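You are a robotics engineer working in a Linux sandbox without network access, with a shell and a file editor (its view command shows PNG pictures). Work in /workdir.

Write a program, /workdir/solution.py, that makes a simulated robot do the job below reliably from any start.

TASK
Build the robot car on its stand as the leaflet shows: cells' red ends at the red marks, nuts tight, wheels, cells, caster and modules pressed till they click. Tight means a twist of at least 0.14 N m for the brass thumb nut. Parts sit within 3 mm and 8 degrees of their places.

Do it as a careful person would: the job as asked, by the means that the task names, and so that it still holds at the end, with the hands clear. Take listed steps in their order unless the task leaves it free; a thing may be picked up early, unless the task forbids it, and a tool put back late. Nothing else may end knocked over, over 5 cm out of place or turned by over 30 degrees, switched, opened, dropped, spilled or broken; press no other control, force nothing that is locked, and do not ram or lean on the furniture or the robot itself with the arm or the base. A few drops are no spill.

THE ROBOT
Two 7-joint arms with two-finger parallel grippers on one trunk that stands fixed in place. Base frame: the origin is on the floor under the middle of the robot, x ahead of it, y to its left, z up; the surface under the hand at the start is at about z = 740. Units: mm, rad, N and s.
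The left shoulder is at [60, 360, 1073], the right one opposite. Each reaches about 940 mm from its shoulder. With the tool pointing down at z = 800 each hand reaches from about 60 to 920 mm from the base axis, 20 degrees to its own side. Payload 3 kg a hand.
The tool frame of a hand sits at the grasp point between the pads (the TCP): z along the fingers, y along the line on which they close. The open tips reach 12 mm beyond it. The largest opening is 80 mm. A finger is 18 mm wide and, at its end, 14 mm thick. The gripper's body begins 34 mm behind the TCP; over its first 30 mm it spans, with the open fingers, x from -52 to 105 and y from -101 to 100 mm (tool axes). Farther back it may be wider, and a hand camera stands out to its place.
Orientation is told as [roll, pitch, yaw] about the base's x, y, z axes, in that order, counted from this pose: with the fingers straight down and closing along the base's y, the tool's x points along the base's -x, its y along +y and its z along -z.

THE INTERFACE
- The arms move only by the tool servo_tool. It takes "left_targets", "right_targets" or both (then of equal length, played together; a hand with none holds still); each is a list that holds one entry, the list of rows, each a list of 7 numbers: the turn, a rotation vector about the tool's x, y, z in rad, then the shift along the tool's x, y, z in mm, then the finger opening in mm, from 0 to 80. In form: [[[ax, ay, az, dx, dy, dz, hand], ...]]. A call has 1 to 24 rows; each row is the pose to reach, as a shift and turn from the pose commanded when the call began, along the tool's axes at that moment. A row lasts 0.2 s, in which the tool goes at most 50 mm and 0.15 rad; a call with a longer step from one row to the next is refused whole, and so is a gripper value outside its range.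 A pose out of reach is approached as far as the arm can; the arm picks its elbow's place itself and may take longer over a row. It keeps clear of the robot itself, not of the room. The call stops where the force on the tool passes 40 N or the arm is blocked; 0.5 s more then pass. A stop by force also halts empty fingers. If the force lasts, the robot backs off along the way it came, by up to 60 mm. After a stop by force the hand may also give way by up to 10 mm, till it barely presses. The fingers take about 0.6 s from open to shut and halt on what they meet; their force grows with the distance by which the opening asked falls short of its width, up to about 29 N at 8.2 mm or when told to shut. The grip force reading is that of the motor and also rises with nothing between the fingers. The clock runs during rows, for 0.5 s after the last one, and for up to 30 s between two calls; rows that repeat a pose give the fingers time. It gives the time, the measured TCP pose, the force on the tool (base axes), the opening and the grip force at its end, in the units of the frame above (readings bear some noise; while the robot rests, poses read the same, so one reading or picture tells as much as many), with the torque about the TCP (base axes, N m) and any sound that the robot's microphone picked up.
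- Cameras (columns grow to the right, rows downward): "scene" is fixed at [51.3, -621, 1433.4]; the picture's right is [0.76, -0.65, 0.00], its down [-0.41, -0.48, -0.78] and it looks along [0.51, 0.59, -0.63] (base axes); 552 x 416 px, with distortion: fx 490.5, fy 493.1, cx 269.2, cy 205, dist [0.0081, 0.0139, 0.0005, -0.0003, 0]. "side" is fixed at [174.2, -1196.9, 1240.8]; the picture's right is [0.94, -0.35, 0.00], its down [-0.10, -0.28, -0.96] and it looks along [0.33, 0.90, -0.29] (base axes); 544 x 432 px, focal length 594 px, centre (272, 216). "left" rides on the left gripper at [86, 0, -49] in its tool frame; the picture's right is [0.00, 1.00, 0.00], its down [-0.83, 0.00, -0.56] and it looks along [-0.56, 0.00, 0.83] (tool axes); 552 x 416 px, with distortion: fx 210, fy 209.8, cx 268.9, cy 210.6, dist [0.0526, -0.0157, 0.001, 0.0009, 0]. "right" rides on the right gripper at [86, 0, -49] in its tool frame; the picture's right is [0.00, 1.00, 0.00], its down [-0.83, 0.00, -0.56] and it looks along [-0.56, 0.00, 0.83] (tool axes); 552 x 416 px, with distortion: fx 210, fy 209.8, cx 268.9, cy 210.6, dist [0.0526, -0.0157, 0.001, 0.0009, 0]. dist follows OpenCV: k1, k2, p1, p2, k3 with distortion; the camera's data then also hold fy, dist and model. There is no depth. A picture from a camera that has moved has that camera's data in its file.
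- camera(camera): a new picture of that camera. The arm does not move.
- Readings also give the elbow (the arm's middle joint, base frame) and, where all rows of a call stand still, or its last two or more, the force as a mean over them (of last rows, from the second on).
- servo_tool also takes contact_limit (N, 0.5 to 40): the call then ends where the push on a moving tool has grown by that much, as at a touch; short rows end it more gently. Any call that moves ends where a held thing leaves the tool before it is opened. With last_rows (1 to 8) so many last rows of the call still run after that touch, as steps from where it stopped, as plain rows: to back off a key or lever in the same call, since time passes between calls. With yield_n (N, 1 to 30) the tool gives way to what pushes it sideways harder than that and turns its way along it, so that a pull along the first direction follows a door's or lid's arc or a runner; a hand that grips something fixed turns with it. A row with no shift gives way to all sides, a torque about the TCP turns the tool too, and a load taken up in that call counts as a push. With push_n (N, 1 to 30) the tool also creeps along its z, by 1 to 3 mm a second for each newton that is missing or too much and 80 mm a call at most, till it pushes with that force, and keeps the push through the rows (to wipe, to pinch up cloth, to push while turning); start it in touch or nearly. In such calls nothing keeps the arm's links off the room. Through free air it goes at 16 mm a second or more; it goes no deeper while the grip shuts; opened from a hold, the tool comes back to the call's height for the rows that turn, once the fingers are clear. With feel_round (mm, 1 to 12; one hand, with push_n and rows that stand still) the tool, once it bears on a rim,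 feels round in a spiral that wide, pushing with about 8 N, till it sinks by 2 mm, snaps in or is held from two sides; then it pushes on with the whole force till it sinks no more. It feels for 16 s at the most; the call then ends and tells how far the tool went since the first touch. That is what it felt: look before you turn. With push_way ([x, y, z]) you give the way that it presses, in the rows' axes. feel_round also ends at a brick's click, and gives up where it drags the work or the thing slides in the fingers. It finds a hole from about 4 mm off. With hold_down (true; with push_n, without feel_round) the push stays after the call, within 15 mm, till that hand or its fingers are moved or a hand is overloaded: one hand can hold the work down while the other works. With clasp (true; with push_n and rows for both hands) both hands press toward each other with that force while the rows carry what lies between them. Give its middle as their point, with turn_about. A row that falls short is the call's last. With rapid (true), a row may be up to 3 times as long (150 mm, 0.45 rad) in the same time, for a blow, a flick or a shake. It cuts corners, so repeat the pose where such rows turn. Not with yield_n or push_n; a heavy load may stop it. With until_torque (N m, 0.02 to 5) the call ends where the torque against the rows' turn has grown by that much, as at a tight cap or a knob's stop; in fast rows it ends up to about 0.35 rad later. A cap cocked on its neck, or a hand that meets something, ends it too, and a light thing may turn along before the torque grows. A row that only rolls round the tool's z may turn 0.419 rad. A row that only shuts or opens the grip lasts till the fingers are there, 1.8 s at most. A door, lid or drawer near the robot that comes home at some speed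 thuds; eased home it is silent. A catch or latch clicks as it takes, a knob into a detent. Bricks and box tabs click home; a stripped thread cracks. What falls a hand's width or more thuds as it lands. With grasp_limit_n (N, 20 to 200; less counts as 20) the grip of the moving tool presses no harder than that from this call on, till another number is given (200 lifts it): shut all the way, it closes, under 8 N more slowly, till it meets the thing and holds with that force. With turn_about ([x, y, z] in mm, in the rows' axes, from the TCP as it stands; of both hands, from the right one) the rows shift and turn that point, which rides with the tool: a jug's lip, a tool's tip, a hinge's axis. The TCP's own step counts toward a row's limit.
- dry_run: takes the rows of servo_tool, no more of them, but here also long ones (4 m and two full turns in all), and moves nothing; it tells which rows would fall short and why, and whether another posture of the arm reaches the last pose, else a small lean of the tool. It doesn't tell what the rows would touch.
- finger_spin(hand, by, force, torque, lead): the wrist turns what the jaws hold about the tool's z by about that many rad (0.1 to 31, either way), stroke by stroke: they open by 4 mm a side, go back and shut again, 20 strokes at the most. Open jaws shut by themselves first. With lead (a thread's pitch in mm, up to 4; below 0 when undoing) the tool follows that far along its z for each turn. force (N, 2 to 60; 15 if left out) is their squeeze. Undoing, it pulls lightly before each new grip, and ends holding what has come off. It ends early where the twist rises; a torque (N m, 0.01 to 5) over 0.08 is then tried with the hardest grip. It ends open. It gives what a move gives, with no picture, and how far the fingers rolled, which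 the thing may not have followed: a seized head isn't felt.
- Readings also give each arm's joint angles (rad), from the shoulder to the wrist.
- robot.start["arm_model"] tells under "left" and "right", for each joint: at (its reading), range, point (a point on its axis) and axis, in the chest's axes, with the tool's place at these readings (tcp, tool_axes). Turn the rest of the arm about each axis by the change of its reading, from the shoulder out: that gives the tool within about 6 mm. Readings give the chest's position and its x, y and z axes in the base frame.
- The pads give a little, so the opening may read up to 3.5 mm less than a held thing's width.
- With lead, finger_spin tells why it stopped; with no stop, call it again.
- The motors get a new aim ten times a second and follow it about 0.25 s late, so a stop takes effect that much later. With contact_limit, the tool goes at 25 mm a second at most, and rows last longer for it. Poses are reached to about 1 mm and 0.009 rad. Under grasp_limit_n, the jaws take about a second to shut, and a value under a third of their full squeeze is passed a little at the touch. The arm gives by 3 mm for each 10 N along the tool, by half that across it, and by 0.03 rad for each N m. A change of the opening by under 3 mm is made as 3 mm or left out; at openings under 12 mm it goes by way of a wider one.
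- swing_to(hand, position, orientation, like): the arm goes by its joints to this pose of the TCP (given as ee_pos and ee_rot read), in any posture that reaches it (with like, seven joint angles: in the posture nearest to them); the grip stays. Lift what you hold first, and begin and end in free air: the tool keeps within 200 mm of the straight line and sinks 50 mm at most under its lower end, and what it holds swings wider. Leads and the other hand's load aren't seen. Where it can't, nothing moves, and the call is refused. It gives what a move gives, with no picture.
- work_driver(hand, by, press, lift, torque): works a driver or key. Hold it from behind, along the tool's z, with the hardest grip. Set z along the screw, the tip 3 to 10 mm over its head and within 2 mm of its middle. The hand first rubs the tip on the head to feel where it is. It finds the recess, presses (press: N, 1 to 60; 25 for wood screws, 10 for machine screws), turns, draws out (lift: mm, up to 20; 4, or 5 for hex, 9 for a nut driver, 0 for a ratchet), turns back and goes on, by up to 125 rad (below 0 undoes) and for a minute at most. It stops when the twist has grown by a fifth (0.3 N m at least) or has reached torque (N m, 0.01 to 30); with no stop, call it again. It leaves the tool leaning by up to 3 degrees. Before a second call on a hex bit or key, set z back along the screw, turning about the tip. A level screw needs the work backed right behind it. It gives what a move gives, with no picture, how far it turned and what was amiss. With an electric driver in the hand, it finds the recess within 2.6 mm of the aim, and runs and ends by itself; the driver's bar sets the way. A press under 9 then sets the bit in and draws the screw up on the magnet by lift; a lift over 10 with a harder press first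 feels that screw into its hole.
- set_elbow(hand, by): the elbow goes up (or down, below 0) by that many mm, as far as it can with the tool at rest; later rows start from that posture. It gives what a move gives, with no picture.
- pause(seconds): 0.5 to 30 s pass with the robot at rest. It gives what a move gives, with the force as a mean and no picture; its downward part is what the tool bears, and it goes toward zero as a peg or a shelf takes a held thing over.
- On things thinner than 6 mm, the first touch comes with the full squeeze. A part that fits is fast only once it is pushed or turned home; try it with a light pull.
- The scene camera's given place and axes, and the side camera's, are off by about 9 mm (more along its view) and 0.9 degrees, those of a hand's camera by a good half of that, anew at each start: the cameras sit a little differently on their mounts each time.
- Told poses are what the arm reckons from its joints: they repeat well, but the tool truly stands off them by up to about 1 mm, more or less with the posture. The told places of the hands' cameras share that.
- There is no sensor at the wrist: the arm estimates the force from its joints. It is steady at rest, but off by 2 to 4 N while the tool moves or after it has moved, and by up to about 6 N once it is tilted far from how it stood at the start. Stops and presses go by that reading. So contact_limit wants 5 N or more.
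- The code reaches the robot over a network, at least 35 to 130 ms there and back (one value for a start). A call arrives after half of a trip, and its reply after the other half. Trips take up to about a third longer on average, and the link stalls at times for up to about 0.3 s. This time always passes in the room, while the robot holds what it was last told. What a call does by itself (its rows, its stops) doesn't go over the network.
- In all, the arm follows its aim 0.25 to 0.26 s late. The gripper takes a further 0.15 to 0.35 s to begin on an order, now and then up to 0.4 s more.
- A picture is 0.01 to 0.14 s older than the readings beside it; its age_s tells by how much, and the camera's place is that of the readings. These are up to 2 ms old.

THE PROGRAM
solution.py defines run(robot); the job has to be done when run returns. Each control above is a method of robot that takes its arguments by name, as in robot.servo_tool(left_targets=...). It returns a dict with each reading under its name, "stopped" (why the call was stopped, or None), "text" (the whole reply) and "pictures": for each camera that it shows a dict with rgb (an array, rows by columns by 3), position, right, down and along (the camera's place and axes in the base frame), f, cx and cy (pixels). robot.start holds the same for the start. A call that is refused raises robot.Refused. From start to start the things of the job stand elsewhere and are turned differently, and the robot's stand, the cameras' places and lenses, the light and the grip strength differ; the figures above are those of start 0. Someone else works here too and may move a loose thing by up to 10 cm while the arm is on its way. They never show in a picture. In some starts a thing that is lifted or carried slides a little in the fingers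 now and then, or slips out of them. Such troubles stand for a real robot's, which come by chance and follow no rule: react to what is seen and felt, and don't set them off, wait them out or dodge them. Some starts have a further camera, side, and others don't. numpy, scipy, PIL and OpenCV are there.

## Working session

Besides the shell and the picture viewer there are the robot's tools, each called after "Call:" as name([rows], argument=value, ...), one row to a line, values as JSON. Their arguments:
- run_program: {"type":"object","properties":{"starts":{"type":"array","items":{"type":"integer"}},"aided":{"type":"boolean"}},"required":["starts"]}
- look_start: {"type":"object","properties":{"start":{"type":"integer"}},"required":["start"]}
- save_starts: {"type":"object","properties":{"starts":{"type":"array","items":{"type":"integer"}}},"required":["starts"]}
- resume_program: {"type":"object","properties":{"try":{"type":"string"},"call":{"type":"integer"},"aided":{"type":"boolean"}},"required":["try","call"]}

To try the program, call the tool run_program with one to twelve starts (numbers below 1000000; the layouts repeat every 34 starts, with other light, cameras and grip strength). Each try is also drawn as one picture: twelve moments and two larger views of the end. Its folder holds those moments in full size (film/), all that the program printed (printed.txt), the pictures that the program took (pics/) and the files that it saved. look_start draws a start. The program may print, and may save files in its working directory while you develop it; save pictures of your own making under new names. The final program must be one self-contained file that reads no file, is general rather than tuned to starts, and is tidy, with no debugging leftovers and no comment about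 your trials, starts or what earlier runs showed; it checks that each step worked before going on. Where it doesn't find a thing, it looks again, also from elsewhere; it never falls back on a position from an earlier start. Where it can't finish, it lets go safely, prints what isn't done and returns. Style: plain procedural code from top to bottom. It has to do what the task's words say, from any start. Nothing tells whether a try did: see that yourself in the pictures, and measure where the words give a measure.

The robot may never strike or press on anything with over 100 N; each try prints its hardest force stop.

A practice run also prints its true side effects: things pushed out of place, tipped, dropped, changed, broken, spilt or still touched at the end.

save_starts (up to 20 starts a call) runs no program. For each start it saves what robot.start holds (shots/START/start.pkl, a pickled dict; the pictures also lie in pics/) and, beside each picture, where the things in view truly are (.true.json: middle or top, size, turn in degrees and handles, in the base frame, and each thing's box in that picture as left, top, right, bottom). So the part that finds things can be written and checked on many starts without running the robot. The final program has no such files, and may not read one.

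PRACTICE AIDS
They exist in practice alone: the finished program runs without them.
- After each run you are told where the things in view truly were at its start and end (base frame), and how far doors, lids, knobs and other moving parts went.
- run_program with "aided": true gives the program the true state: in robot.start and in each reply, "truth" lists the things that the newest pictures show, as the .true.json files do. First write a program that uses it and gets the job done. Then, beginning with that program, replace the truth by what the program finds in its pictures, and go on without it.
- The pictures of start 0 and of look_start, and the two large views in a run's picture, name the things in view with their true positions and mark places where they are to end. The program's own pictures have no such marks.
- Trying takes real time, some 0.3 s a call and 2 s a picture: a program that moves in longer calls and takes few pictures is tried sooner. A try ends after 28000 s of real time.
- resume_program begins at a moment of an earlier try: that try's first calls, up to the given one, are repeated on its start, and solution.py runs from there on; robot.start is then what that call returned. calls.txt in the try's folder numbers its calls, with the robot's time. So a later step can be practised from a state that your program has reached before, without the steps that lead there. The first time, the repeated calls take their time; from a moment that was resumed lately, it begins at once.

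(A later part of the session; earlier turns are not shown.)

View /workdir/v/end.png

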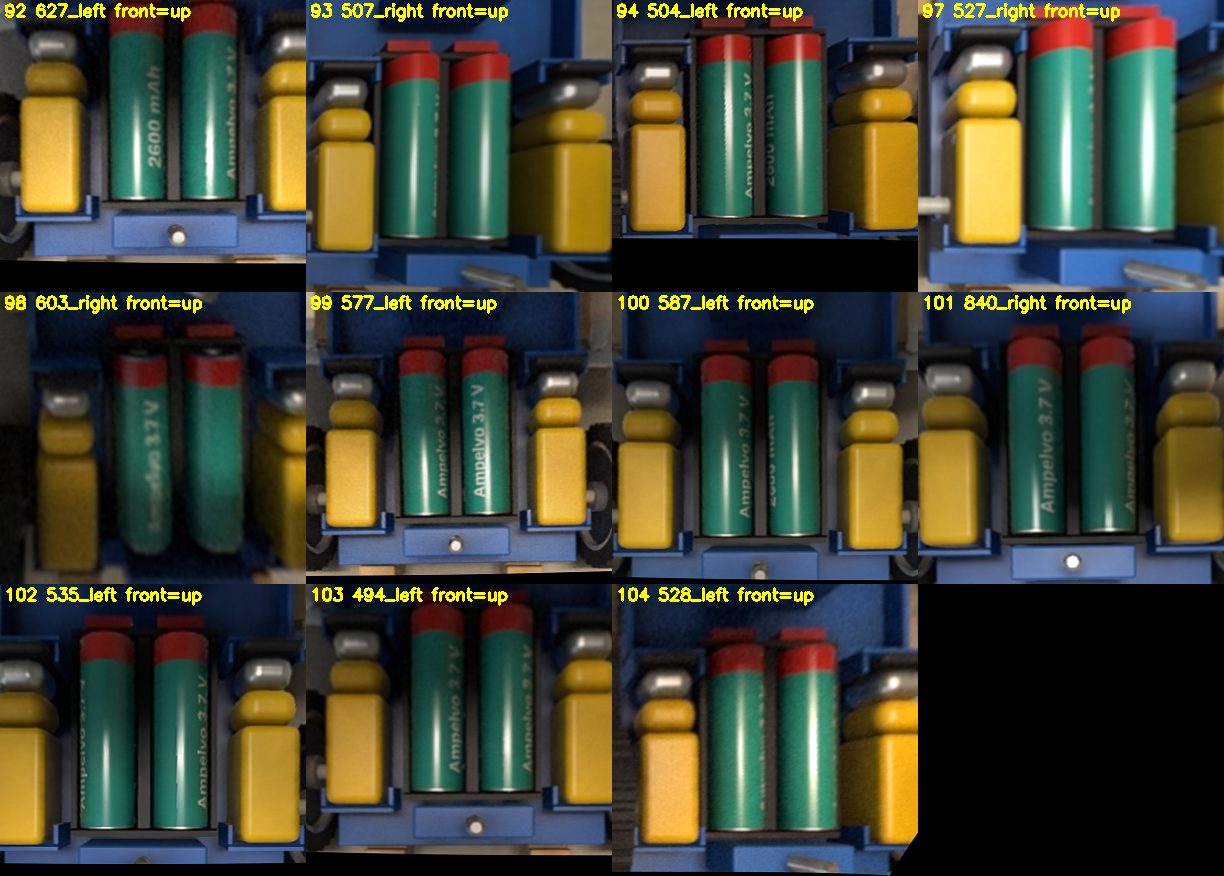

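```bash
cd /workdir; cat > dev/seq.py <<'E'
import sys, glob, os, numpy as np, cv2
run=sys.argv[1]; a,b=int(sys.argv[2]),int(sys.argv[3]); sc=float(sys.argv[4]) if len(sys.argv)>4 else 0.45; n=int(1260/(552*sc))
fs=[f for f in sorted(glob.glob(f'runs/{run}/pics/*.png'), key=lambda f:int(os.path.basename(f).split('_')[0])) if a<=int(os.path.basename(f).split('_')[0])<=b]
tiles=[]
for f in fs:
    t=cv2.resize(cv2.resize(cv2.imread(f),(552,416)),None,fx=sc,fy=sc,interpolation=cv2.INTER_AREA)
    cv2.putText(t,os.path.basename(f)[:-4],(4,14),0,0.45,(0,255,255),1); tiles.append(t)
while len(tiles)%n: tiles.append(tiles[0]*0)
cv2.imwrite('v/end.png',np.vstack([np.hstack(tiles[i:i+n]) for i in range(0,len(tiles),n)])); print(len(fs))
E
python dev/seq.py 035_start92 1470 1600 0.45
```

```text
28
```

View /workdir/v/end.png

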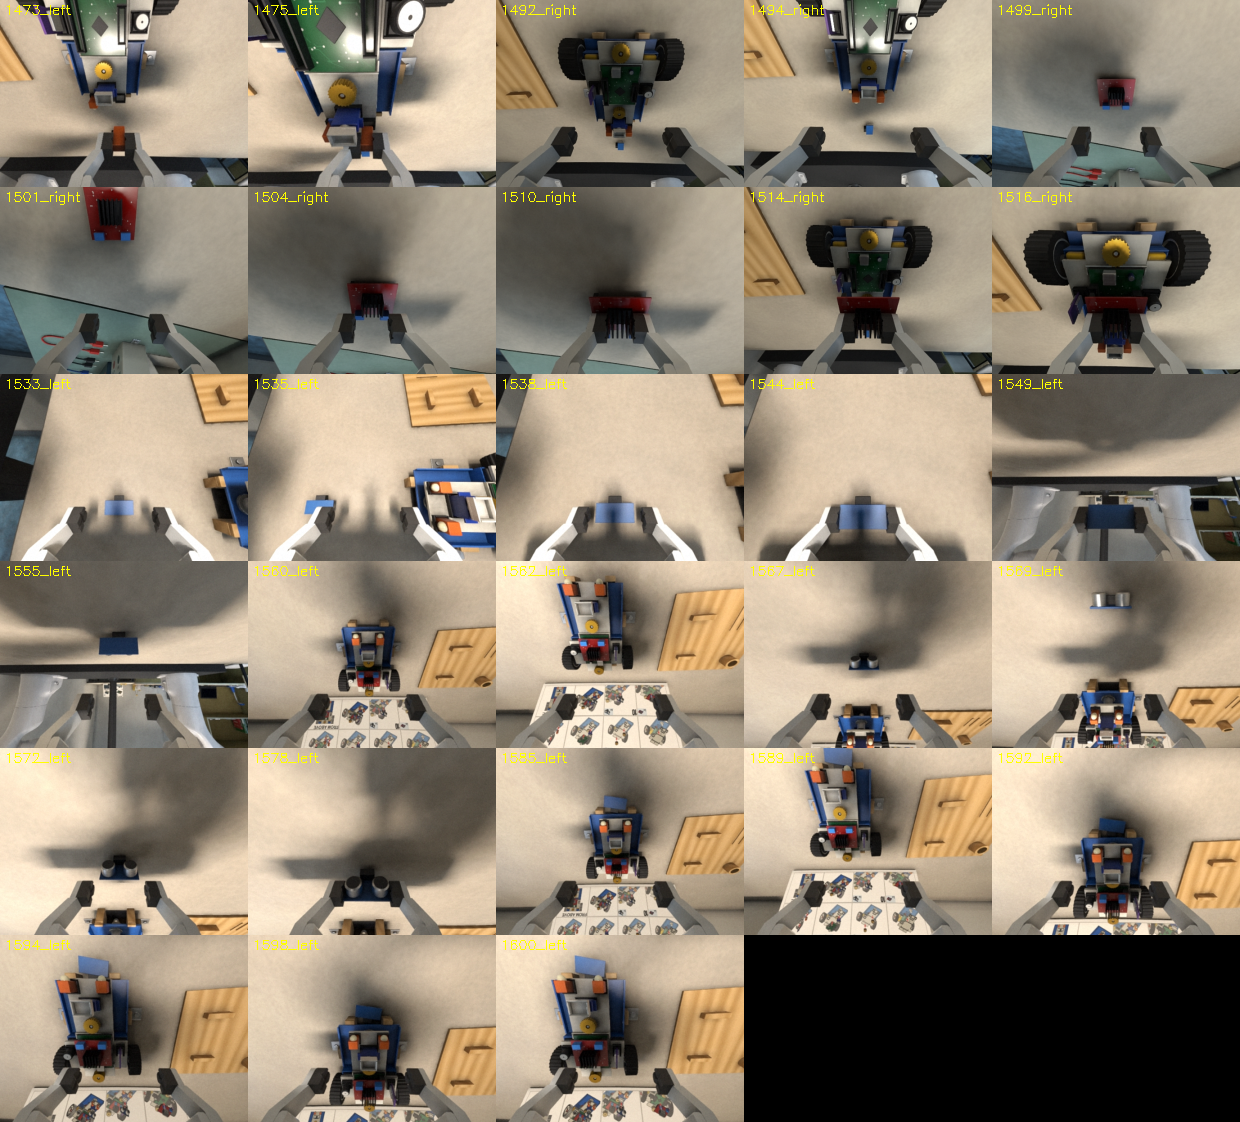

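```bash
cd /workdir; python - <<'E'
import cv2, numpy as np
R='runs/035_start92/pics/'
a=cv2.imread(R+'1592_left.png')[110:290,170:370]; b=cv2.imread(R+'1594_left.png')[10:190,120:320]; c=cv2.imread(R+'1598_left.png')[120:300,170:370]
cv2.imwrite('v/end.png',cv2.resize(np.hstack([a,b,c]),None,fx=2.1,fy=2.1,interpolation=cv2.INTER_CUBIC))
E
cat src/f_plan.py
```

```text
# ---------------------------------------------------------------- choosing grips

# The grips in which a part is fitted: the line the pads close on, the part's width there, the height of the point between them,
# the places to choose from (along the part's x, and how low the fingertips go), and groups of leans of the tool.
UPRIGHT = [(0, 7, -7, 14, -14, 21, -21)]
GRIPS = {
    "caster": (X, 17.9, 11, [(0, 5.8)], [(0, 12, -12, 22, -22), (40, 36, 44), (-57, -53, -61)]),
    "cell": (Y, 17.8, 0, [(0, -3), (-11, -3), (11, -3), (-20, -3), (20, -3)], UPRIGHT),
    "motor": (Y, 19, 0, [(6, 4.5), (14, 4.5), (22, 4.5)], UPRIGHT),
    "wheel": (X, 57.7, 11, [(0, 1.8)], [(33, 30, 27), (90, 80, 70), (-90, -80, -70)]),
    "deck": (Y, 58, 0, [(-30, -3), (-30, 1.5), (-52, -3), (-78, -3), (-97, 0)], UPRIGHT),
    "nut": (X, 21.3, 10, [(0, 7.5)], UPRIGHT),
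    "servo": (Y, 31, 25, [(0, 13.5)], UPRIGHT),
    "controller": (Y, 52.6, 10, [(-6, 7.2)], UPRIGHT),
    "radio": (X, 18, 20, [(0, 10)], UPRIGHT),
    "buzzer": (X, 13.6, 14, [(0, 8.5)], UPRIGHT),
    "lamp": (Y, 11.9, 15, [(0, 8.5)], UPRIGHT),
    "driver": (Y, 21.7, 20, [(2.2, 12)], UPRIGHT),
    "sonar": (Y, 44.9, 20, [(2, 14)], UPRIGHT),
}
# Where it can be held to fetch it or turn it over: point, closing line, width.
HOLDS = {
    "caster": [((0, 0, 13), X, 17.9), ((0, 0, 1.5), X, 27.8), ((0, 0, -10), X, 18.7), ((0, 0, -1), Z, 35.3)],
    "cell": [((0, 0, 0), Y, 17.8), ((-22, 0, 0), Y, 17.8), ((22, 0, 0), Y, 17.8), ((0, 0, 0), X, 64.6)],
    "motor": [((8, 0, 0), Y, 19), ((8, 0, 0), Z, 22), ((0, 0, 0), X, 63.8), ((-14, 0, 0), Y, 17.8)],
    "wheel": [((0, 0, 10), X, 57.7), ((0, 22, 9.6), Z, 19.6)],
    "deck": [((-30, 0, 4), Y, 58), ((-70, 0, 4), Y, 58), ((49, 0, 4), Y, 58)],
    "nut": [((0, 0, 10), X, 21.3), ((0, 0, 7), Z, 14)],
    "servo": [((0, 0, 17), Y, 31), ((0, 0, 14), X, 12), ((0, 0, 17), Z, 33.9)],
    "controller": [((-6, 0, 10), Y, 52.6), ((0, 0, 6), X, 66.6)],
    "radio": [((0, 0, 18), X, 18), ((0, 0, 17), Y, 6.3), ((0, 0, 16.4), Z, 32.8)],
    "buzzer": [((0, 0, 14), X, 13.6), ((0, 0, 14), Y, 13.6), ((0, 0, 9.5), Z, 19)],
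    "lamp": [((-2.7, 0, 14.5), X, 17.3), ((0, 0, 14.5), Y, 11.9), ((0, 0, 10.5), Z, 20.9)],
    "driver": [((2.2, 0, 20), Y, 21.7), ((0, 0, 10), Y, 51.6), ((0, 0, 10), X, 48), ((2.2, 0, 23), X, 19.8)],
    "sonar": [((2, 0, 20), Y, 44.9), ((2, 0, 14.5), Z, 28.9), ((-1.5, 0, 20), X, 13.6)],
}
HOMES = {"caster": spin(X, 66), "wheel": spin(X, 90)}
HOLD_LEANS = (0, 10, -10, 13, -13, 16, -16, 20, -20, 27, -30, 30, 32, -40, -46, -49, -51)
RISE = 60


def hand_pose(point, closing, up, lean):
    """A tool pose with its pads on a point. It comes from above and leans about the closing line, camera down for a lean over 0."""
    down = closing * (up @ closing) - up
    down = down / length(down)
    return frame(point, np.c_[np.cross(closing, down), closing, down]) @ spin(Y, -lean) @ shift(z=-3.4)


def way_off(tool):
    """The steepest way along which the open fingers come off a part."""
    up = Z - tool[2, 1] * tool[:3, 1]
    return up / length(up)


def pad_cover(kind, grip, width):
    """How far both pads reach down over a part in this grip."""
    x, y, z = carry(inverse(grip), SKINS[kind]).T
    return 12.3 - max(z[(np.abs(x) < 8) & (z > -6) & (side * y > 0.37 * width)].min(initial=99) for side in (1, -1))


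def opening_for(kind, width, skew=0):
    """How far the fingers stand open as they come down round a part."""
    return min(80, width + (13 if kind == "caster" else 8) + skew // 3)


def narrowest(kind, plan):
    """The least width that a part may have between the fingers. One that is taken askew may turn there."""
    return min(width for _, _, width in HOLDS[kind]) if plan["askew"] else plan["width"]


def lowest_tip(tool, up, opening):
    return (carry(tool, tip_corners(opening)) @ up).min()


def twins(kind, pose, rolls=(0,)):
    """The poses in which a part looks the same. Those of a round part offer a level grip, or one rolled by so many degrees."""
    if kind not in ROUND:
        return [pose @ spin(Z, turn) for turn in range(0, 360, SYMMETRY.get(kind, 360))]
    axis, closing, up = ROUND[kind], GRIPS[kind][0], pose[2, :3]
    if abs(up @ axis) > 0.9:
        return [pose @ spin(axis, turn) for turn in range(0, 360, 15)]
    level = np.degrees(np.arctan2(-up @ closing, up @ np.cross(axis, closing)))
    poses = [pose @ spin(axis, level + half + roll) for roll in rolls for half in (0, 180)]
    return [pose for pose in poses if kind != "cell" or pose[2, 2] > 0]


def floor_at(world, kind, place):
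    """The height of what a part at this place would rest on."""
    if kind == "deck" and "board" not in world:
        return TABLE + 18
    on_board = "board" in world and depth_in(placed(world["board"]["pose"], MODELS["board"][0]), np.r_[place[:2], TABLE + 3]) < 0
    return TABLE + (0 if not on_board else 18 if kind == "deck" else 6)


def ranked_poses(world, arm, tools, openings, cloud, extra=0.0, back=None, rise=RISE):
    """Goes through the tool poses that can be reached with room to spare, the cheap ones first: (cost, index, the posture above)."""
    tools = np.array(tools).reshape(-1, 4, 4)
    openings, extra = (np.broadcast_to(values, len(tools)) for values in (openings, extra))
    for pose in world["shunned"]:
        extra = extra + 6 * ((np.linalg.norm(tools[:, :3, 3] - pose[:3, 3], axis=1) < 12) & ((tools * pose)[:, :3, :3].sum((1, 2)) > 2.99))
    least = extra + 4 * ramp(wrist_reach(arm, tools), 740, LONGEST)
    queue = [k for k in np.flatnonzero(wrist_reach(arm, tools) < LONGEST) if table_gaps(tools[k:k + 1], openings[k]) >= 1]
    queue.sort(key=lambda k: least[k])
    ready = []
    while queue or ready:
        batch = {}
        while queue and len(batch) < 10 and not (ready and ready[0][0] < least[queue[0]] + 1):
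            k = queue.pop(0)
            gap = np.inf
            ways = [25 * Z] + [15 * way_off(tools[k])] * int(abs(tools[k, 2, 1]) > 0.15) if back is None else [back, back + 25 * Z]
            top = risen(world, tools[k], rise)
            for tool in [frame(way) @ tools[k] for way in (0 * Z, *ways)] + [(shift(z=22) @ tools[k] + top) / 2, top]:
                gap = min(gap, hand_gap(world, tool, openings[k], cloud)) if gap >= 1 else gap
            if gap >= 1:
                batch[k] = extra[k] + 6 * ramp(gap, 4, 1) + ramp(gap, 15, 4)
        if batch:
            found = zip(batch, *postures(world, arm, tools[list(batch)], cloud, rise))
            ready += [(batch[k] + cost, k, joints) for k, cost, joints in found if cost < np.inf]
            ready.sort(key=lambda option: option[0])
        elif ready:
            yield ready.pop(0)


def best_pose(*arguments, **options):
    return next(ranked_poses(*arguments, **options), (np.inf, None, None))


def seat_of(step):
    return step["host"]["pose"] @ step["seat"]


def cloud_without(world, thing):
    return cloud_of([other for other in world["things"] if other is not thing and other["state"] not in ("held", "lost")])


def car_cloud(world):
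    return cloud_of([thing for thing in world["things"] if thing["state"] == "fitted"])


def on_car(world, thing):
    """Whether a part lies on the car or against it."""
    return bool(cKDTree(car_cloud(world)).query(cloud_of([thing])[1::3], distance_upper_bound=5)[0].min() < 4)


def fitting_grips(step):
    """The tool poses, in the part's axes, by which it can be put into its seat; each with its cost."""
    closing, width, height, places, leans = GRIPS[step["kind"]]
    up = (-step["way"] @ seat_of(step)[:3, :3]).round()
    signs = (1,) if step["kind"] in ROUND and step["kind"] != "cell" else (1, -1)
    for (k, (x, level)), group, sign in itertools.product(enumerate(places), leans, signs):
        for lean in group:
            grip = hand_pose((x, 0, height), sign * closing, up, lean)
            yield frame(up * (level - lowest_tip(grip, up, width))) @ grip, 0.25 * abs(lean - group[0]) + k


def seat_options(world, step, arm, grip, cloud):
    """The best way for a hand to stand at the seat: (cost, the seat's twin in its host's axes, posture)."""
    kind = step["kind"]
    seats = twins(kind, seat_of(step), step.get("rolls", (0,)))
    tools = [frame(-step["way"] * step["short"]) @ twin @ grip for twin in seats]
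    back = -step["way"] * (step["depth"] + 10) if step["way"][2] == 0 else None
    cost, k, joints = best_pose(world, arm, tools, GRIPS[kind][1] + 4, cloud, 6 * np.abs([tool[2, 1] for tool in tools]), back)
    return cost, None if k is None else inverse(step["host"]["pose"]) @ seats[k], joints


def plan_fitting(world, thing, step):
    """The best way to take a part from where it lies straight to its seat, or None."""
    kind, best = thing["kind"], {"cost": np.inf}
    cloud, without, width = cloud_without(world, None), cloud_without(world, thing), GRIPS[thing["kind"]][1]
    poses = twins(kind, thing["pose"]) if kind in ROUND else [thing["pose"]]
    options = [(pose, grip, cost + 30 * abs((pose @ grip)[2, 1])) for grip, cost in fitting_grips(step) for pose in poses]
    for arm in world["arms"].values():
        tried = set()
        for take, k, above in ranked_poses(world, arm, [pose @ grip for pose, grip, _ in options], opening_for(kind, width), cloud,
                                           np.array([cost for _, _, cost in options])):
            pose, grip, _ = options[k]
            if take >= best["cost"] - 1:
                break
            if id(grip) not in tried:
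                tried.add(id(grip))
                put, seat, over = seat_options(world, step, arm, grip, without)
                if take + put < best["cost"]:
                    best = {"cost": take + put, "arm": arm, "pose": pose, "grip": grip, "width": width, "askew": False,
                            "opening": opening_for(kind, width), "above": above, "seat": seat, "over": over}
    return best if "arm" in best else None


def free_spots(world, thing):
    """Clear places on the robot's side of the car, with the cost of each. A part that has been moved about goes to a new one."""
    car, moves = world["car"]["pose"][:2, 3], thing["spots"]
    grid = np.array([(x, y) for x in np.arange(max(400, car[0] - 340), car[0] - 100, 15) for y in np.arange(-420, 421, 15)])
    room = cKDTree(cloud_without(world, thing)[::4, :2]).query(grid)[0] - radius_of(thing["kind"])
    costs = 12 * ramp(room, 110, 25) + 8 * ramp(np.linalg.norm(grid - car + (40, 0), axis=1), 220, 160)
    costs += np.abs(grid - (470, np.clip(thing["pose"][1, 3], -80, 80))).sum(1) / 50 + 6 * ramp(np.abs(grid[:, 1]), 200, 400)
    costs += sum(8 * ramp(np.linalg.norm(grid - spot, axis=1), 150, 50) for spot in moves) * (len(moves) > 1)
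    spots = []
    for k in np.argsort(costs):
        if len(spots) < 6 and room[k] > 25 and all(length(grid[k] - other) > 60 for other, _ in spots):
            spots.append((grid[k], costs[k] - costs.min()))
    return spots


def standing_goal(kind, rest, grip, opening):
    """A pose on the table near to a way of resting, in which a hand with this grip clears the table; and how far it is tipped."""
    rests = [twin for twin in twins(kind, rest)[:4] if abs((twin @ grip)[2, 1]) < 0.35 and (twin @ grip)[2, 2] < 0]
    for tilt, twin in itertools.product((0, 3, -3, 6, -6, 9, -9, 12, -12), rests):
        goal = resting(kind, spin((twin @ grip)[:3, 1], tilt) @ twin, (0, 0), 0, TABLE)
        if table_gaps((shift(z=0.5) @ goal @ grip)[None], opening)[0] >= 1.2:
            return goal, abs(tilt)
    return None, None


def spot_options(world, arm, grip, opening, goal, spots, cloud):
    """The best spot and heading at which to put a part down: (cost, its pose there, posture)."""
    goals = [shift(*spot) @ spin(Z, yaw) @ goal for spot, _ in spots for yaw in range(0, 360, 30)]
    tools = [shift(z=0.6) @ place @ grip for place in goals]
    cost, k, over = best_pose(world, arm, tools, opening, cloud, np.repeat([cost for _, cost in spots], 12))
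    return cost, None if k is None else goals[k], over


def holding_grips(world, thing, rest):
    """The ways to take hold of a part so that it can be put down to rest in a given way.

    With no way given it is put down as it lay, and then the hand may also come askew.
    """
    kind, heights = thing["kind"], cloud_of([thing])[1:, 2]
    levels = [floor_at(world, kind, middle_at(thing)) + 1.5, heights.min() + 1.5]
    levels += [heights.min() + share * np.ptp(heights) for share in (0.33, 0.46)] + [heights.max() - 6] * on_car(world, thing)
    upright = kind in ROUND and abs(thing["pose"][2, :3] @ ROUND[kind]) > 0.9
    yaws = range(-48, 49, 12) if kind not in ROUND else (0,) if upright else range(-36, 37, 12)
    skews = [(0, 0)] if rest is not None else list(itertools.product(yaws, (0, 8, -8, 15, -15)))
    signs = (1,) if upright else (1, -1)
    for pose in twins(kind, thing["pose"]) if kind in ROUND else [thing["pose"]]:
        for (k, (point, closing, width)), sign, (yaw, roll) in itertools.product(enumerate(HOLDS[kind]), signs, skews):
            line, opening = sign * pose[:3, :3] @ closing, opening_for(kind, width, abs(yaw) + abs(roll))
            if abs(line[2]) > 0.75 or abs(roll) * width > 400 or abs(yaw) * width > 1300:
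                continue
            line = (spin(Z, yaw) @ spin(np.cross(line, Z), roll))[:3, :3] @ line
            for lean in HOLD_LEANS:
                tool = hand_pose(carry(pose, point), line, Z, lean)
                for higher, lift in enumerate(np.unique(np.maximum(0, levels - lowest_tip(tool, Z, opening)).round())):
                    grip = inverse(pose) @ shift(z=lift) @ tool
                    cover = pad_cover(kind, grip, width) if higher or roll else np.inf
                    if cover < 2:
                        break
                    goal, tilt = (resting(kind, pose, (0, 0), 0, TABLE), 0) if rest is None else standing_goal(kind, rest, grip, opening)
                    if goal is not None:
                        cost = 0.04 * abs(lean) + 0.5 * tilt + 0.2 * abs(yaw) + 0.4 * abs(roll) + 0.7 * k + 6 * abs(line[2])
                        yield {"cost": cost + 2 * higher + 10 * ramp(cover, 6.5, 2), "pose": pose, "grip": grip, "width": width,
                               "opening": opening, "askew": bool(yaw or roll), "goal": goal}


def plan_setting(world, thing, rest):
    """The best way to put a part down on a free spot so that it rests in a given way, or None."""
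    options, best = list(holding_grips(world, thing, rest)), {"cost": np.inf}
    cloud, without, spots = cloud_without(world, None), cloud_without(world, thing), free_spots(world, thing)
    tools = [option["pose"] @ option["grip"] for option in options]
    openings, costs = (np.array([option[key] for option in options]) for key in ("opening", "cost"))
    for arm in world["arms"].values():
        for take, k, above in itertools.islice(ranked_poses(world, arm, tools, openings, cloud, costs), 6):
            if take >= best["cost"] - 2:
                break
            put, goal, over = spot_options(world, arm, options[k]["grip"], openings[k], options[k]["goal"], spots, without)
            if take + put < best["cost"]:
                best = dict(options[k], cost=take + put, arm=arm, above=above, goal=goal, over=over)
    return best if "arm" in best else None


def sweeping_tools(world, thing, way):
    """Poses of the open hand, rolled so that one fingertip stands low behind a part and can push it along a way with its back."""
    middle, points = middle_at(thing), cloud_of([thing])[1:]
    behind, level = middle + way * ((points - middle) @ way).min(), floor_at(world, thing["kind"], middle) + 2.5
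    for yaw, roll, sign, lean in itertools.product((0, 10, -10, 20, -20), (22, 27), (1, -1), (0, 10, 15, 18, 21, 24, 28, -15, -40)):
        line = spin(Z, yaw)[:3, :3] @ way * np.cos(np.radians(roll)) - Z * np.sin(np.radians(roll))
        tool = hand_pose(np.zeros(3), sign * line, Z, lean)
        tool = shift(*(behind - carry(tool, (0, sign * 54, 9)))[:2], level - lowest_tip(tool, Z, 80)) @ tool
        starts = (frame(-back * way) @ tool for back in (7, 10, 14))
        yield from itertools.islice((start for start in starts if hand_gap(world, start, 80, points) > 2.5), 1)


def sweep_options(world, thing, sweep):
    """For each arm that can push a part aside by a given shift: (cost, the tool's pose at the start, posture above, arm)."""
    cloud, points, shares = cloud_without(world, thing), cloud_of([thing])[1::3], np.linspace(1, 0.2, 7)
    passed = np.concatenate([points + share * sweep for share in shares])
    if min(cKDTree(cloud).query(passed)[0].min(), room_gaps(world, passed).min()) < 4:
        return
    tools = list(sweeping_tools(world, thing, sweep / length(sweep)))
    for arm in world["arms"].values():
        for cost, k, above in ranked_poses(world, arm, tools, 80, cloud):
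            path = [frame(share * sweep) @ tools[k] for share in shares]
            clear = all(hand_gap(world, tool, 80, cloud) > 1.5 for tool in path)
            if clear and postures(world, arm, path[0][None], cloud, RISE)[0][0] < np.inf:
                yield cost, tools[k], above, arm
                break


def plan_sweep(world, thing):
    """The best way to push a part that can hardly be gripped to where it can be, or None. Its cost is mostly that of the grip to come."""
    plans = []
    for turn, far in itertools.product((90, 135, 180, 225, 270), (50, 75)):
        sweep = far * spin(Z, turn)[:3, 0]
        for cost, tool, above, arm in sorted(sweep_options(world, thing, sweep), key=lambda option: option[0])[:1]:
            moved = dict(thing, pose=frame(sweep * (1 - 7 / far)) @ thing["pose"])
            then = plan_setting(dict(world, things=[moved if other is thing else other for other in world["things"]]), moved, None)
            plans.append({"cost": 0.2 * cost + far / 25 + (then["cost"] if then else 40), "arm": arm, "above": above,
                          "pose": thing["pose"], "grip": inverse(thing["pose"]) @ tool, "width": 80, "opening": 80, "askew": True,
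                          "sweep": sweep, "goal": moved["pose"]})
    return min(plans, key=lambda plan: plan["cost"], default=None)


def better_rests(thing):
    """The ways of resting that leave a part no farther from the one it is fitted from, the nearest first."""
    kind, home = thing["kind"], thing.get("home", thing["pose"] if thing["kind"] == "motor" else HOMES.get(thing["kind"], LEVEL))
    rests = [rest for rest, _, _ in KINDS[kind][1] if tilt_between(kind, rest, home) < tilt_between(kind, thing["pose"], home) + 12]
    return sorted(rests, key=lambda rest: tilt_between(kind, rest, home) + 0.1 * tilt_between(kind, rest, thing["pose"]))


def plan_fetch(world, thing):
    """To a free spot, and turned toward its way of being fitted as far as that can be done with ease; or else pushed aside first."""
    best = None
    for rest in better_rests(thing) + [None]:
        setting = plan_setting(world, thing, rest)
        if setting and (not best or setting["cost"] < best["cost"] - 8):
            best = setting
        if best and best["cost"] < 14:
            break
    sweep = None if best and best["cost"] < 20 else plan_sweep(world, thing)
    return sweep if sweep and (not best or sweep["cost"] < best["cost"]) else best


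def plan_move(world, thing, step):
    """Straight to the seat if that can be done with ease, else to a free spot first."""
    if on_car(world, thing):
        return plan_fetch(world, thing) or plan_fitting(world, thing, step)
    fitting = plan_fitting(world, thing, step)
    if fitting and fitting["cost"] < 16 + 8 * len(thing["spots"]):
        return fitting
    setting = plan_fetch(world, thing)
    return setting if setting and (not fitting or setting["cost"] < fitting["cost"] - 4) else fitting


def either_hand(world, tools, opening, cloud, costs, back=None):
    """The best of some tool poses, for whichever hand suits it: (arm, posture above, tool pose)."""
    options = [(*best_pose(world, arm, tools, opening, cloud, costs + 2 * is_parked(arm), back), arm) for arm in world["arms"].values()]
    cost, k, above, arm = min(options, key=lambda option: option[0])
    if cost == np.inf:
        raise Setback("no hand can get there")
    return arm, above, tools[k]


def plan_press(world, thing, step):
    """The best way to set the shut fingertips on a part that lies in its seat: on its middle, or on the high end of a cell that leans."""
    way, points = step["way"], carry(seat_of(step), SKINS[thing["kind"]])
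    along = 22 * np.clip(thing["pose"][2, 0] / 0.05, -1, 1) * (thing["kind"] == "cell")
    middle = carry(seat_of(step), middle_of(MODELS[thing["kind"]]) + along * X)
    near = points[np.linalg.norm(np.cross(points - middle, way), axis=1) < 9.5]
    spot = middle + way * ((near - middle) @ way).min()
    tools = []
    for closing, lean in itertools.product((X, Y, -X, -Y), (0, 8, -8, 16, -16, 24, -24, 50, -50, 60, -60)):
        tool = hand_pose(np.zeros(3), closing, Z, lean)
        tip = carry(tool, (0, 0, 12.3))
        if tool[:3, 2] @ way > 0.7:
            tools.append(frame(spot - tip - way * ((carry(tool, tip_corners(0)) - tip) @ way).max()) @ tool)
    costs = np.array([0.2 * np.degrees(np.arccos(min(1, tool[:3, 2] @ way))) + 2 * abs(tool[0, 1]) for tool in tools])
    return either_hand(world, tools, 0, cloud_without(world, thing), costs, -20 * way)


def way_out(world, thing):
    """The shortest level shift that takes a part on the table out from under the car."""
    points, car = cloud_of([thing])[1::2], car_cloud(world)
    if points[:, 2].min() > TABLE + 3:
        return 0 * Z
    above = cKDTree(car[car[:, 2] > TABLE + 8, :2])
    shifts = [far * spin(Z, turn)[:3, 0] for far in (0, 4, 8, 13, 20, 30) for turn in range(0, 360, 90)]
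    return next((move for move in shifts if above.query(points[:, :2] + move[:2], distance_upper_bound=4)[0].min() > 3.5), 0 * Z)


def in_the_way(world, step):
    """The loose things that lie where a part has to pass on its way into its seat."""
    seats = [frame(-step["way"] * back) @ seat_of(step) for back in (0, step["depth"] + 5)]
    swept = cKDTree(np.concatenate([carry(seat, SKINS[step["kind"]]) for seat in seats]))
    return [thing for thing in world["things"] if thing["state"] == "loose" and swept.query(cloud_of([thing]))[0].min() < 2.5]


def shut_in_later(world, steps):
    """The loose parts that could not be reached any more once the car has grown, or that lie in the way of others."""
    future, parts, early = dict(world, things=list(world["things"])), {"chassis": world["car"]}, []
    for step in steps:
        step = dict(step, host=parts[step["host"]])
        early += in_the_way(future, step)
        thing = next_part(future, step)
        if thing and length(middle_at(thing) - middle_at(world["car"])) < 230 and step["host"] is not world["car"]:
            plan = plan_move(future, thing, step)
            if plan is None or plan["cost"] > 15 or plan["askew"] or way_out(future, thing).any():
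                early.append(thing)
        parts[step["name"]] = {"kind": step["kind"], "pose": seat_of(step), "state": "fitted"}
        left = [other for other in future["things"] if all(other is not gone for gone in [thing, *early])]
        future["things"] = left + [parts[step["name"]]]
    return early


def next_part(world, step):
    """Of the parts that would do for a step, the nearest; for a motor, the one that lies the right way up."""
    seat = seat_of(step)
    parts = [thing for thing in world["things"] if thing["kind"] == step["kind"] and thing["state"] == "loose"]
    return min(parts, default=None, key=lambda thing: length(middle_at(thing) - seat[:3, 3])
               + 10 * (thing["kind"] == "motor") * tilt_between("motor", thing["pose"], seat))
```

View /workdir/v/end.png

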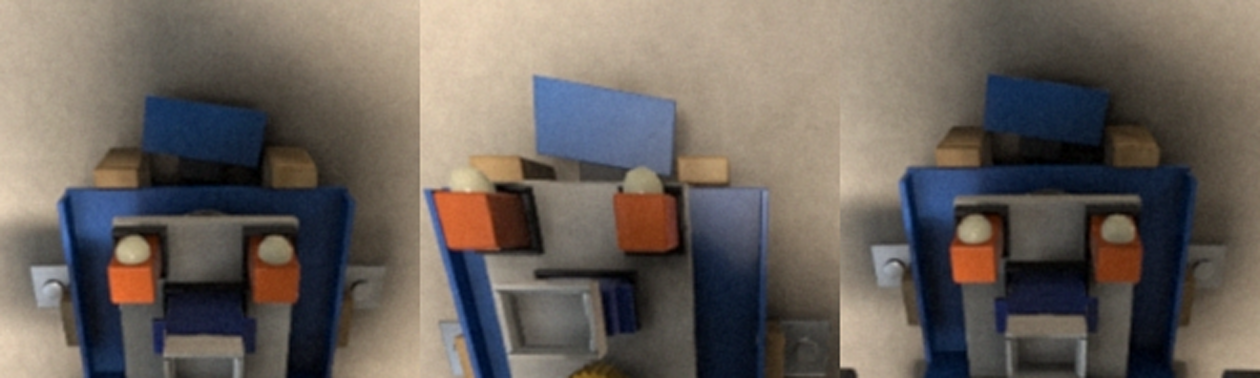

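View /workdir/runs/035_start101/film.png

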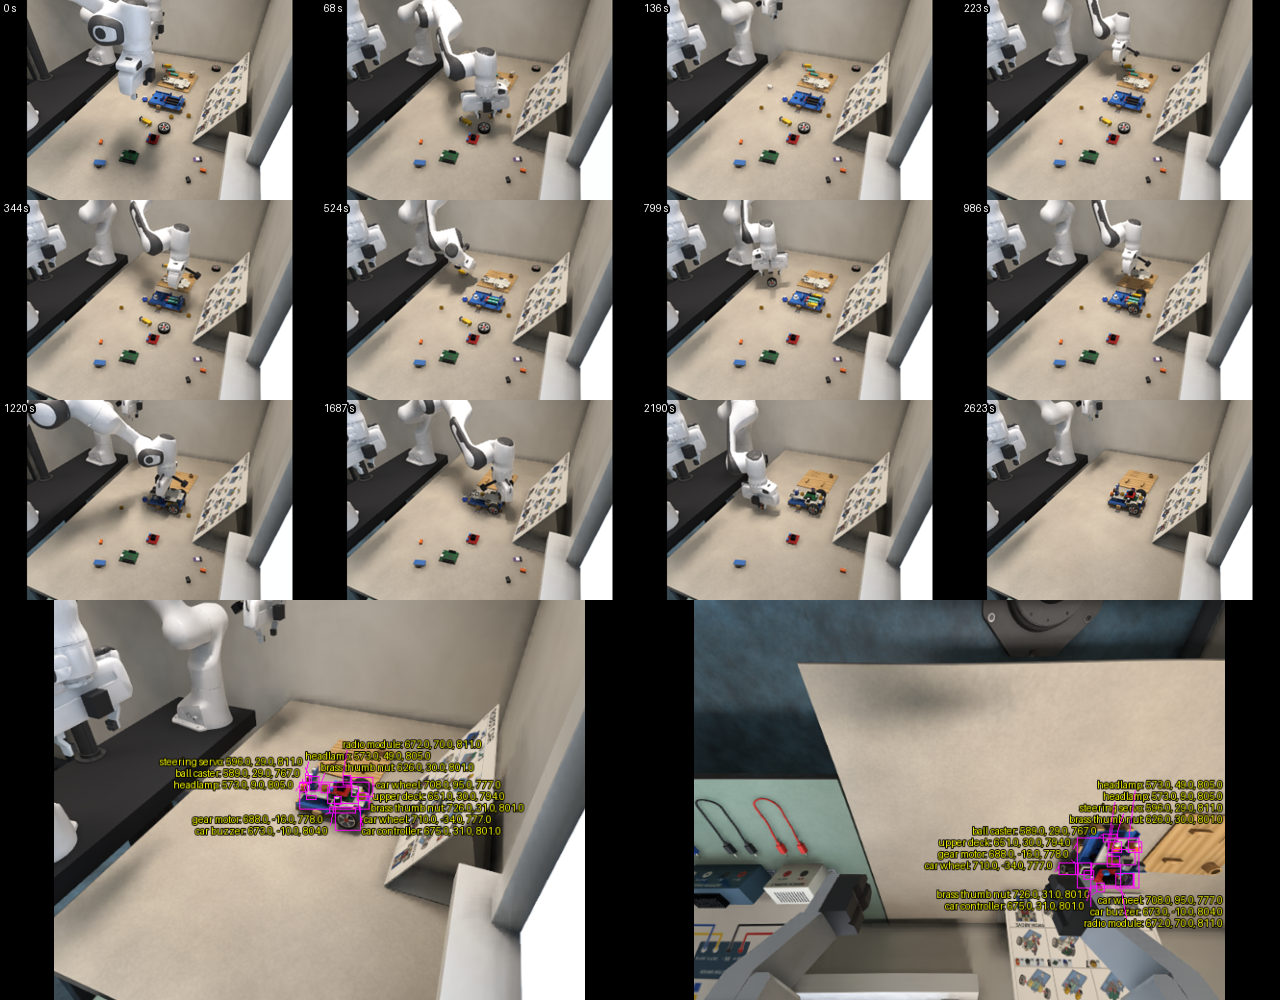

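```bash
cd /workdir; grep -v -E "^[0-9]+ [0-9.]+ s [a-z_]+$" runs/035_start101/calls.txt | head; cat src/g_move.py
```

```text
# ---------------------------------------------------------------- moving and looking

class Setback(Exception):
    """Something did not go as planned, and the step has to be taken up anew."""


class Surprise(Setback):
    """A setback that is not the plan's fault: a part has moved, or lies otherwise than thought."""


class Failure(Exception):
    """The job can't be carried on."""


def note(world, reply):
    """Takes in the robot's readings, the clicks that it heard, and the loss of a part from the fingers."""
    world["clicks"] += sum(line.count("snap") + line.count("click") for line in reply["text"].splitlines() if line.startswith("heard"))
    for side, arm in world["arms"].items():
        turn = Rotation.from_euler("xyz", reply[side + "_ee_rot"]).as_matrix() @ DOWN
        arm.update(tool=frame(reply[side + "_ee_pos"], turn), joints=np.array(reply[side + "_joint angles"]),
                   opening=reply[side + "_finger_gap"], force=np.array(reply[side + "_force"]))
    for arm in world["arms"].values():
        thing = arm["load"]
        if thing and arm["opening"] < narrowest(thing["kind"], thing["plan"]) - 5:
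            arm["load"] = None
            thing.update(pose=arm["tool"] @ thing["in hand"], state="lost", sure=False)
            raise Surprise("it slipped out of the fingers")
    return reply


def order(world, control, **arguments):
    try:
        return note(world, getattr(world["robot"], control)(**arguments))
    except world["robot"].Refused as refusal:
        raise Setback(f"the robot refused: {refusal}") from None


def play(world, arm, rows, **options):
    rows = [[float(value) for value in row] for row in rows]
    return order(world, "servo_tool", **{arm["side"] + "_targets": [rows]}, **options)


def glide(world, arm, goal, pace=35, **options):
    """Moves the tool along a straight line, by so many mm a row. Tells whether it was stopped by a touch."""
    while True:
        move = inverse(arm["tool"]) @ goal
        whole = np.r_[turn_of(move), move[:3, 3]]
        count = int(max(length(whole[3:]) / pace, length(whole[:3]) / 0.12)) + 1
        rows = [[*(whole * min(k, count) / count), arm["order"]] for k in range(1, min(count + 2, 25))]
        reply = play(world, arm, rows, **options)
        if reply["stopped"] and not options:
            raise Setback("the hand was stopped on its way")
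        if count < 24 or reply["stopped"]:
            return bool(reply["stopped"])


def settle(world, arm, goal):
    """Glides to a pose, and once or twice more while the tool stands off it."""
    for _ in range(3):
        glide(world, arm, goal, pace=20)
        move = inverse(arm["tool"]) @ goal
        if length(move[:3, 3]) < 0.45 and length(turn_of(move)) < 0.008:
            break


def has_room(world, arm, tool, opening, cloud):
    """Whether the hand can stand in a pose near by, with neither it nor the arm touching anything."""
    joints = solve_joints(arm, tool[None], arm["joints"][None])[0]
    gaps = hand_gap(world, tool, opening, cloud), table_gaps(tool[None], opening)[0], arm_gaps(world, arm, joints, cloud)[0]
    return min(gaps) > 0 and wrist_reach(arm, tool[None])[0] < LONGEST + 1


def lift(world, arm, height, pace=20):
    glide(world, arm, shift(z=height) @ arm["tool"], pace)


def set_fingers(world, arm, opening):
    opening = min(opening, 80.0)
    if opening != arm["order"] or opening > arm["opening"] + 2:
        arm["order"] = opening
        play(world, arm, [[0, 0, 0, 0, 0, 0, opening]] * 3)


def stages(arm, start, end):
    """Splits a swing till the tool keeps near the straight line in each part."""
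    places = chain(arm, np.linspace(start, end, 9))[0][:, :3, 3]
    astray = np.linalg.norm(places - np.linspace(places[0], places[-1], 9), axis=1).max()
    if astray < 130 and places[:, 2].min() > min(places[0, 2], places[-1, 2]) - 30:
        return [end]
    return stages(arm, start, (start + end) / 2) + stages(arm, (start + end) / 2, end)


def swing_by(world, arm, joints):
    """One swing by the joints. Tells whether the robot took it on."""
    tool = chain(arm, joints[None])[0][0]
    orientation = Rotation.from_matrix(tool[:3, :3] @ DOWN).as_euler("xyz")
    try:
        reply = world["robot"].swing_to(hand=arm["side"], position=tool[:3, 3].tolist(), orientation=orientation.tolist(),
                                        like=joints.tolist())
    except world["robot"].Refused:
        return False
    if note(world, reply)["stopped"]:
        raise Setback("the arm was stopped on its way")
    return True


def swing(world, arm, joints):
    """Takes the arm to a posture, clear of everything; the other arm makes room first."""
    other = other_arm(world, arm)
    if joints is not arm["parked"] and not is_parked(other):
        swing(world, other, other["parked"])
    for _ in range(6):
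        way = route(world, arm, joints, cloud_without(world, None))
        if way is None:
            break
        postures_on_way = [stage for start, end in zip([arm["joints"]] + way, way) for stage in stages(arm, start, end)]
        refused = next((stage for stage in postures_on_way if not swing_by(world, arm, stage)), None)
        if refused is None:
            return order(world, "pause", seconds=0.5)
        if any(glide(world, arm, tool, contact_limit=20) for tool in chain(arm, np.linspace(arm["joints"], refused, 9)[1:4])[0]):
            break
    raise Setback("no clear way for the arm")


def picture_from(world, arm):
    return world["robot"].camera(camera=arm["side"])["pictures"][arm["side"]]


def look(world, arm):
    """A view from the hand's camera. What the hand holds counts as part of the hand."""
    view = dict(view_of(picture_from(world, arm), arm["tool"], arm["mount"], arm["opening"]), tool=arm["tool"])
    if arm["load"]:
        view["hand"].append((MODELS[arm["load"]["kind"]], inverse(arm["mount"]) @ arm["load"]["in hand"]))
    return view


def two_views(world, arm, point):
    """A view of a point and, if there is room to step aside, a second one, so that its distance can be told."""
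    views = [look(world, arm)]
    cloud = cloud_without(world, None)
    tools = np.array([shift(80 * np.cos(angle), 80 * np.sin(angle), 10) @ arm["tool"] for angle in np.arange(12) * np.pi / 6])
    joints, reached = solve_joints(arm, tools, np.tile(arm["joints"], (len(tools), 1)))
    rays = np.array([carry(inverse(tool @ arm["mount"]), point) for tool in [arm["tool"], *tools]])
    ranges = np.linalg.norm(rays, axis=1)
    angles = np.arccos(rays[1:] @ rays[0] / ranges[1:] / ranges[0])
    shown = (rays[1:, 1] < 0.05 * rays[1:, 2]) & (rays[1:, 1] > -0.75 * rays[1:, 2])
    for k in np.argsort(-angles / ranges[1:] * np.where(shown, 1, 0.1)):
        if reached[k] and arm_gaps(world, arm, joints[k:k + 1], cloud)[0] > 10 and np.abs(joints[k] - arm["joints"]).max() < 0.55:
            path = np.linspace(tools[k], arm["tool"], 7, endpoint=False)
            if all(hand_gap(world, tool, arm["opening"], cloud, load_of(arm)) > 10 for tool in path):
                home = arm["tool"]
                glide(world, arm, tools[k])
                views.append(look(world, arm))
                glide(world, arm, home)
                break
    return views


def look_at(world, point, distance, cost_of):
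    """Two views of a point from about this distance, by whichever hand gets there most easily; none if neither can.

    cost_of tells how bad it is to look in a given direction.
    """
    cloud, tools, options = cloud_without(world, None), [], []
    for yaw, pitch in itertools.product(range(0, 360, 30), (10, 25, -30)):
        tool = spin(Z, yaw) @ spin(Y, pitch) @ frame(turn=DOWN)
        tool = frame(point - carry(tool @ DESIGN_MOUNT, (0, -0.2 * distance, distance))) @ tool
        raised = (shift(z=height) @ tool for height in (0, 12, 24, 36))
        tools += itertools.islice((tool for tool in raised if min(hand_gap(world, tool, opening, cloud) for opening in (40, 80)) > 10), 1)
    for arm in world["arms"].values():
        turns = np.array([length(turn_of(inverse(arm["tool"]) @ tool)) + cost_of((tool @ DESIGN_MOUNT)[:3, 2]) for tool in tools])
        options.append((*best_pose(world, arm, tools, 80, cloud, turns + 2 * is_parked(arm), rise=0), arm))
    cost, _, joints, arm = min(options, key=lambda option: option[0])
    if cost == np.inf or route(world, arm, joints, cloud) is None:
        return []
    set_fingers(world, arm, 80)
    swing(world, arm, joints)
    return two_views(world, arm, point)
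```

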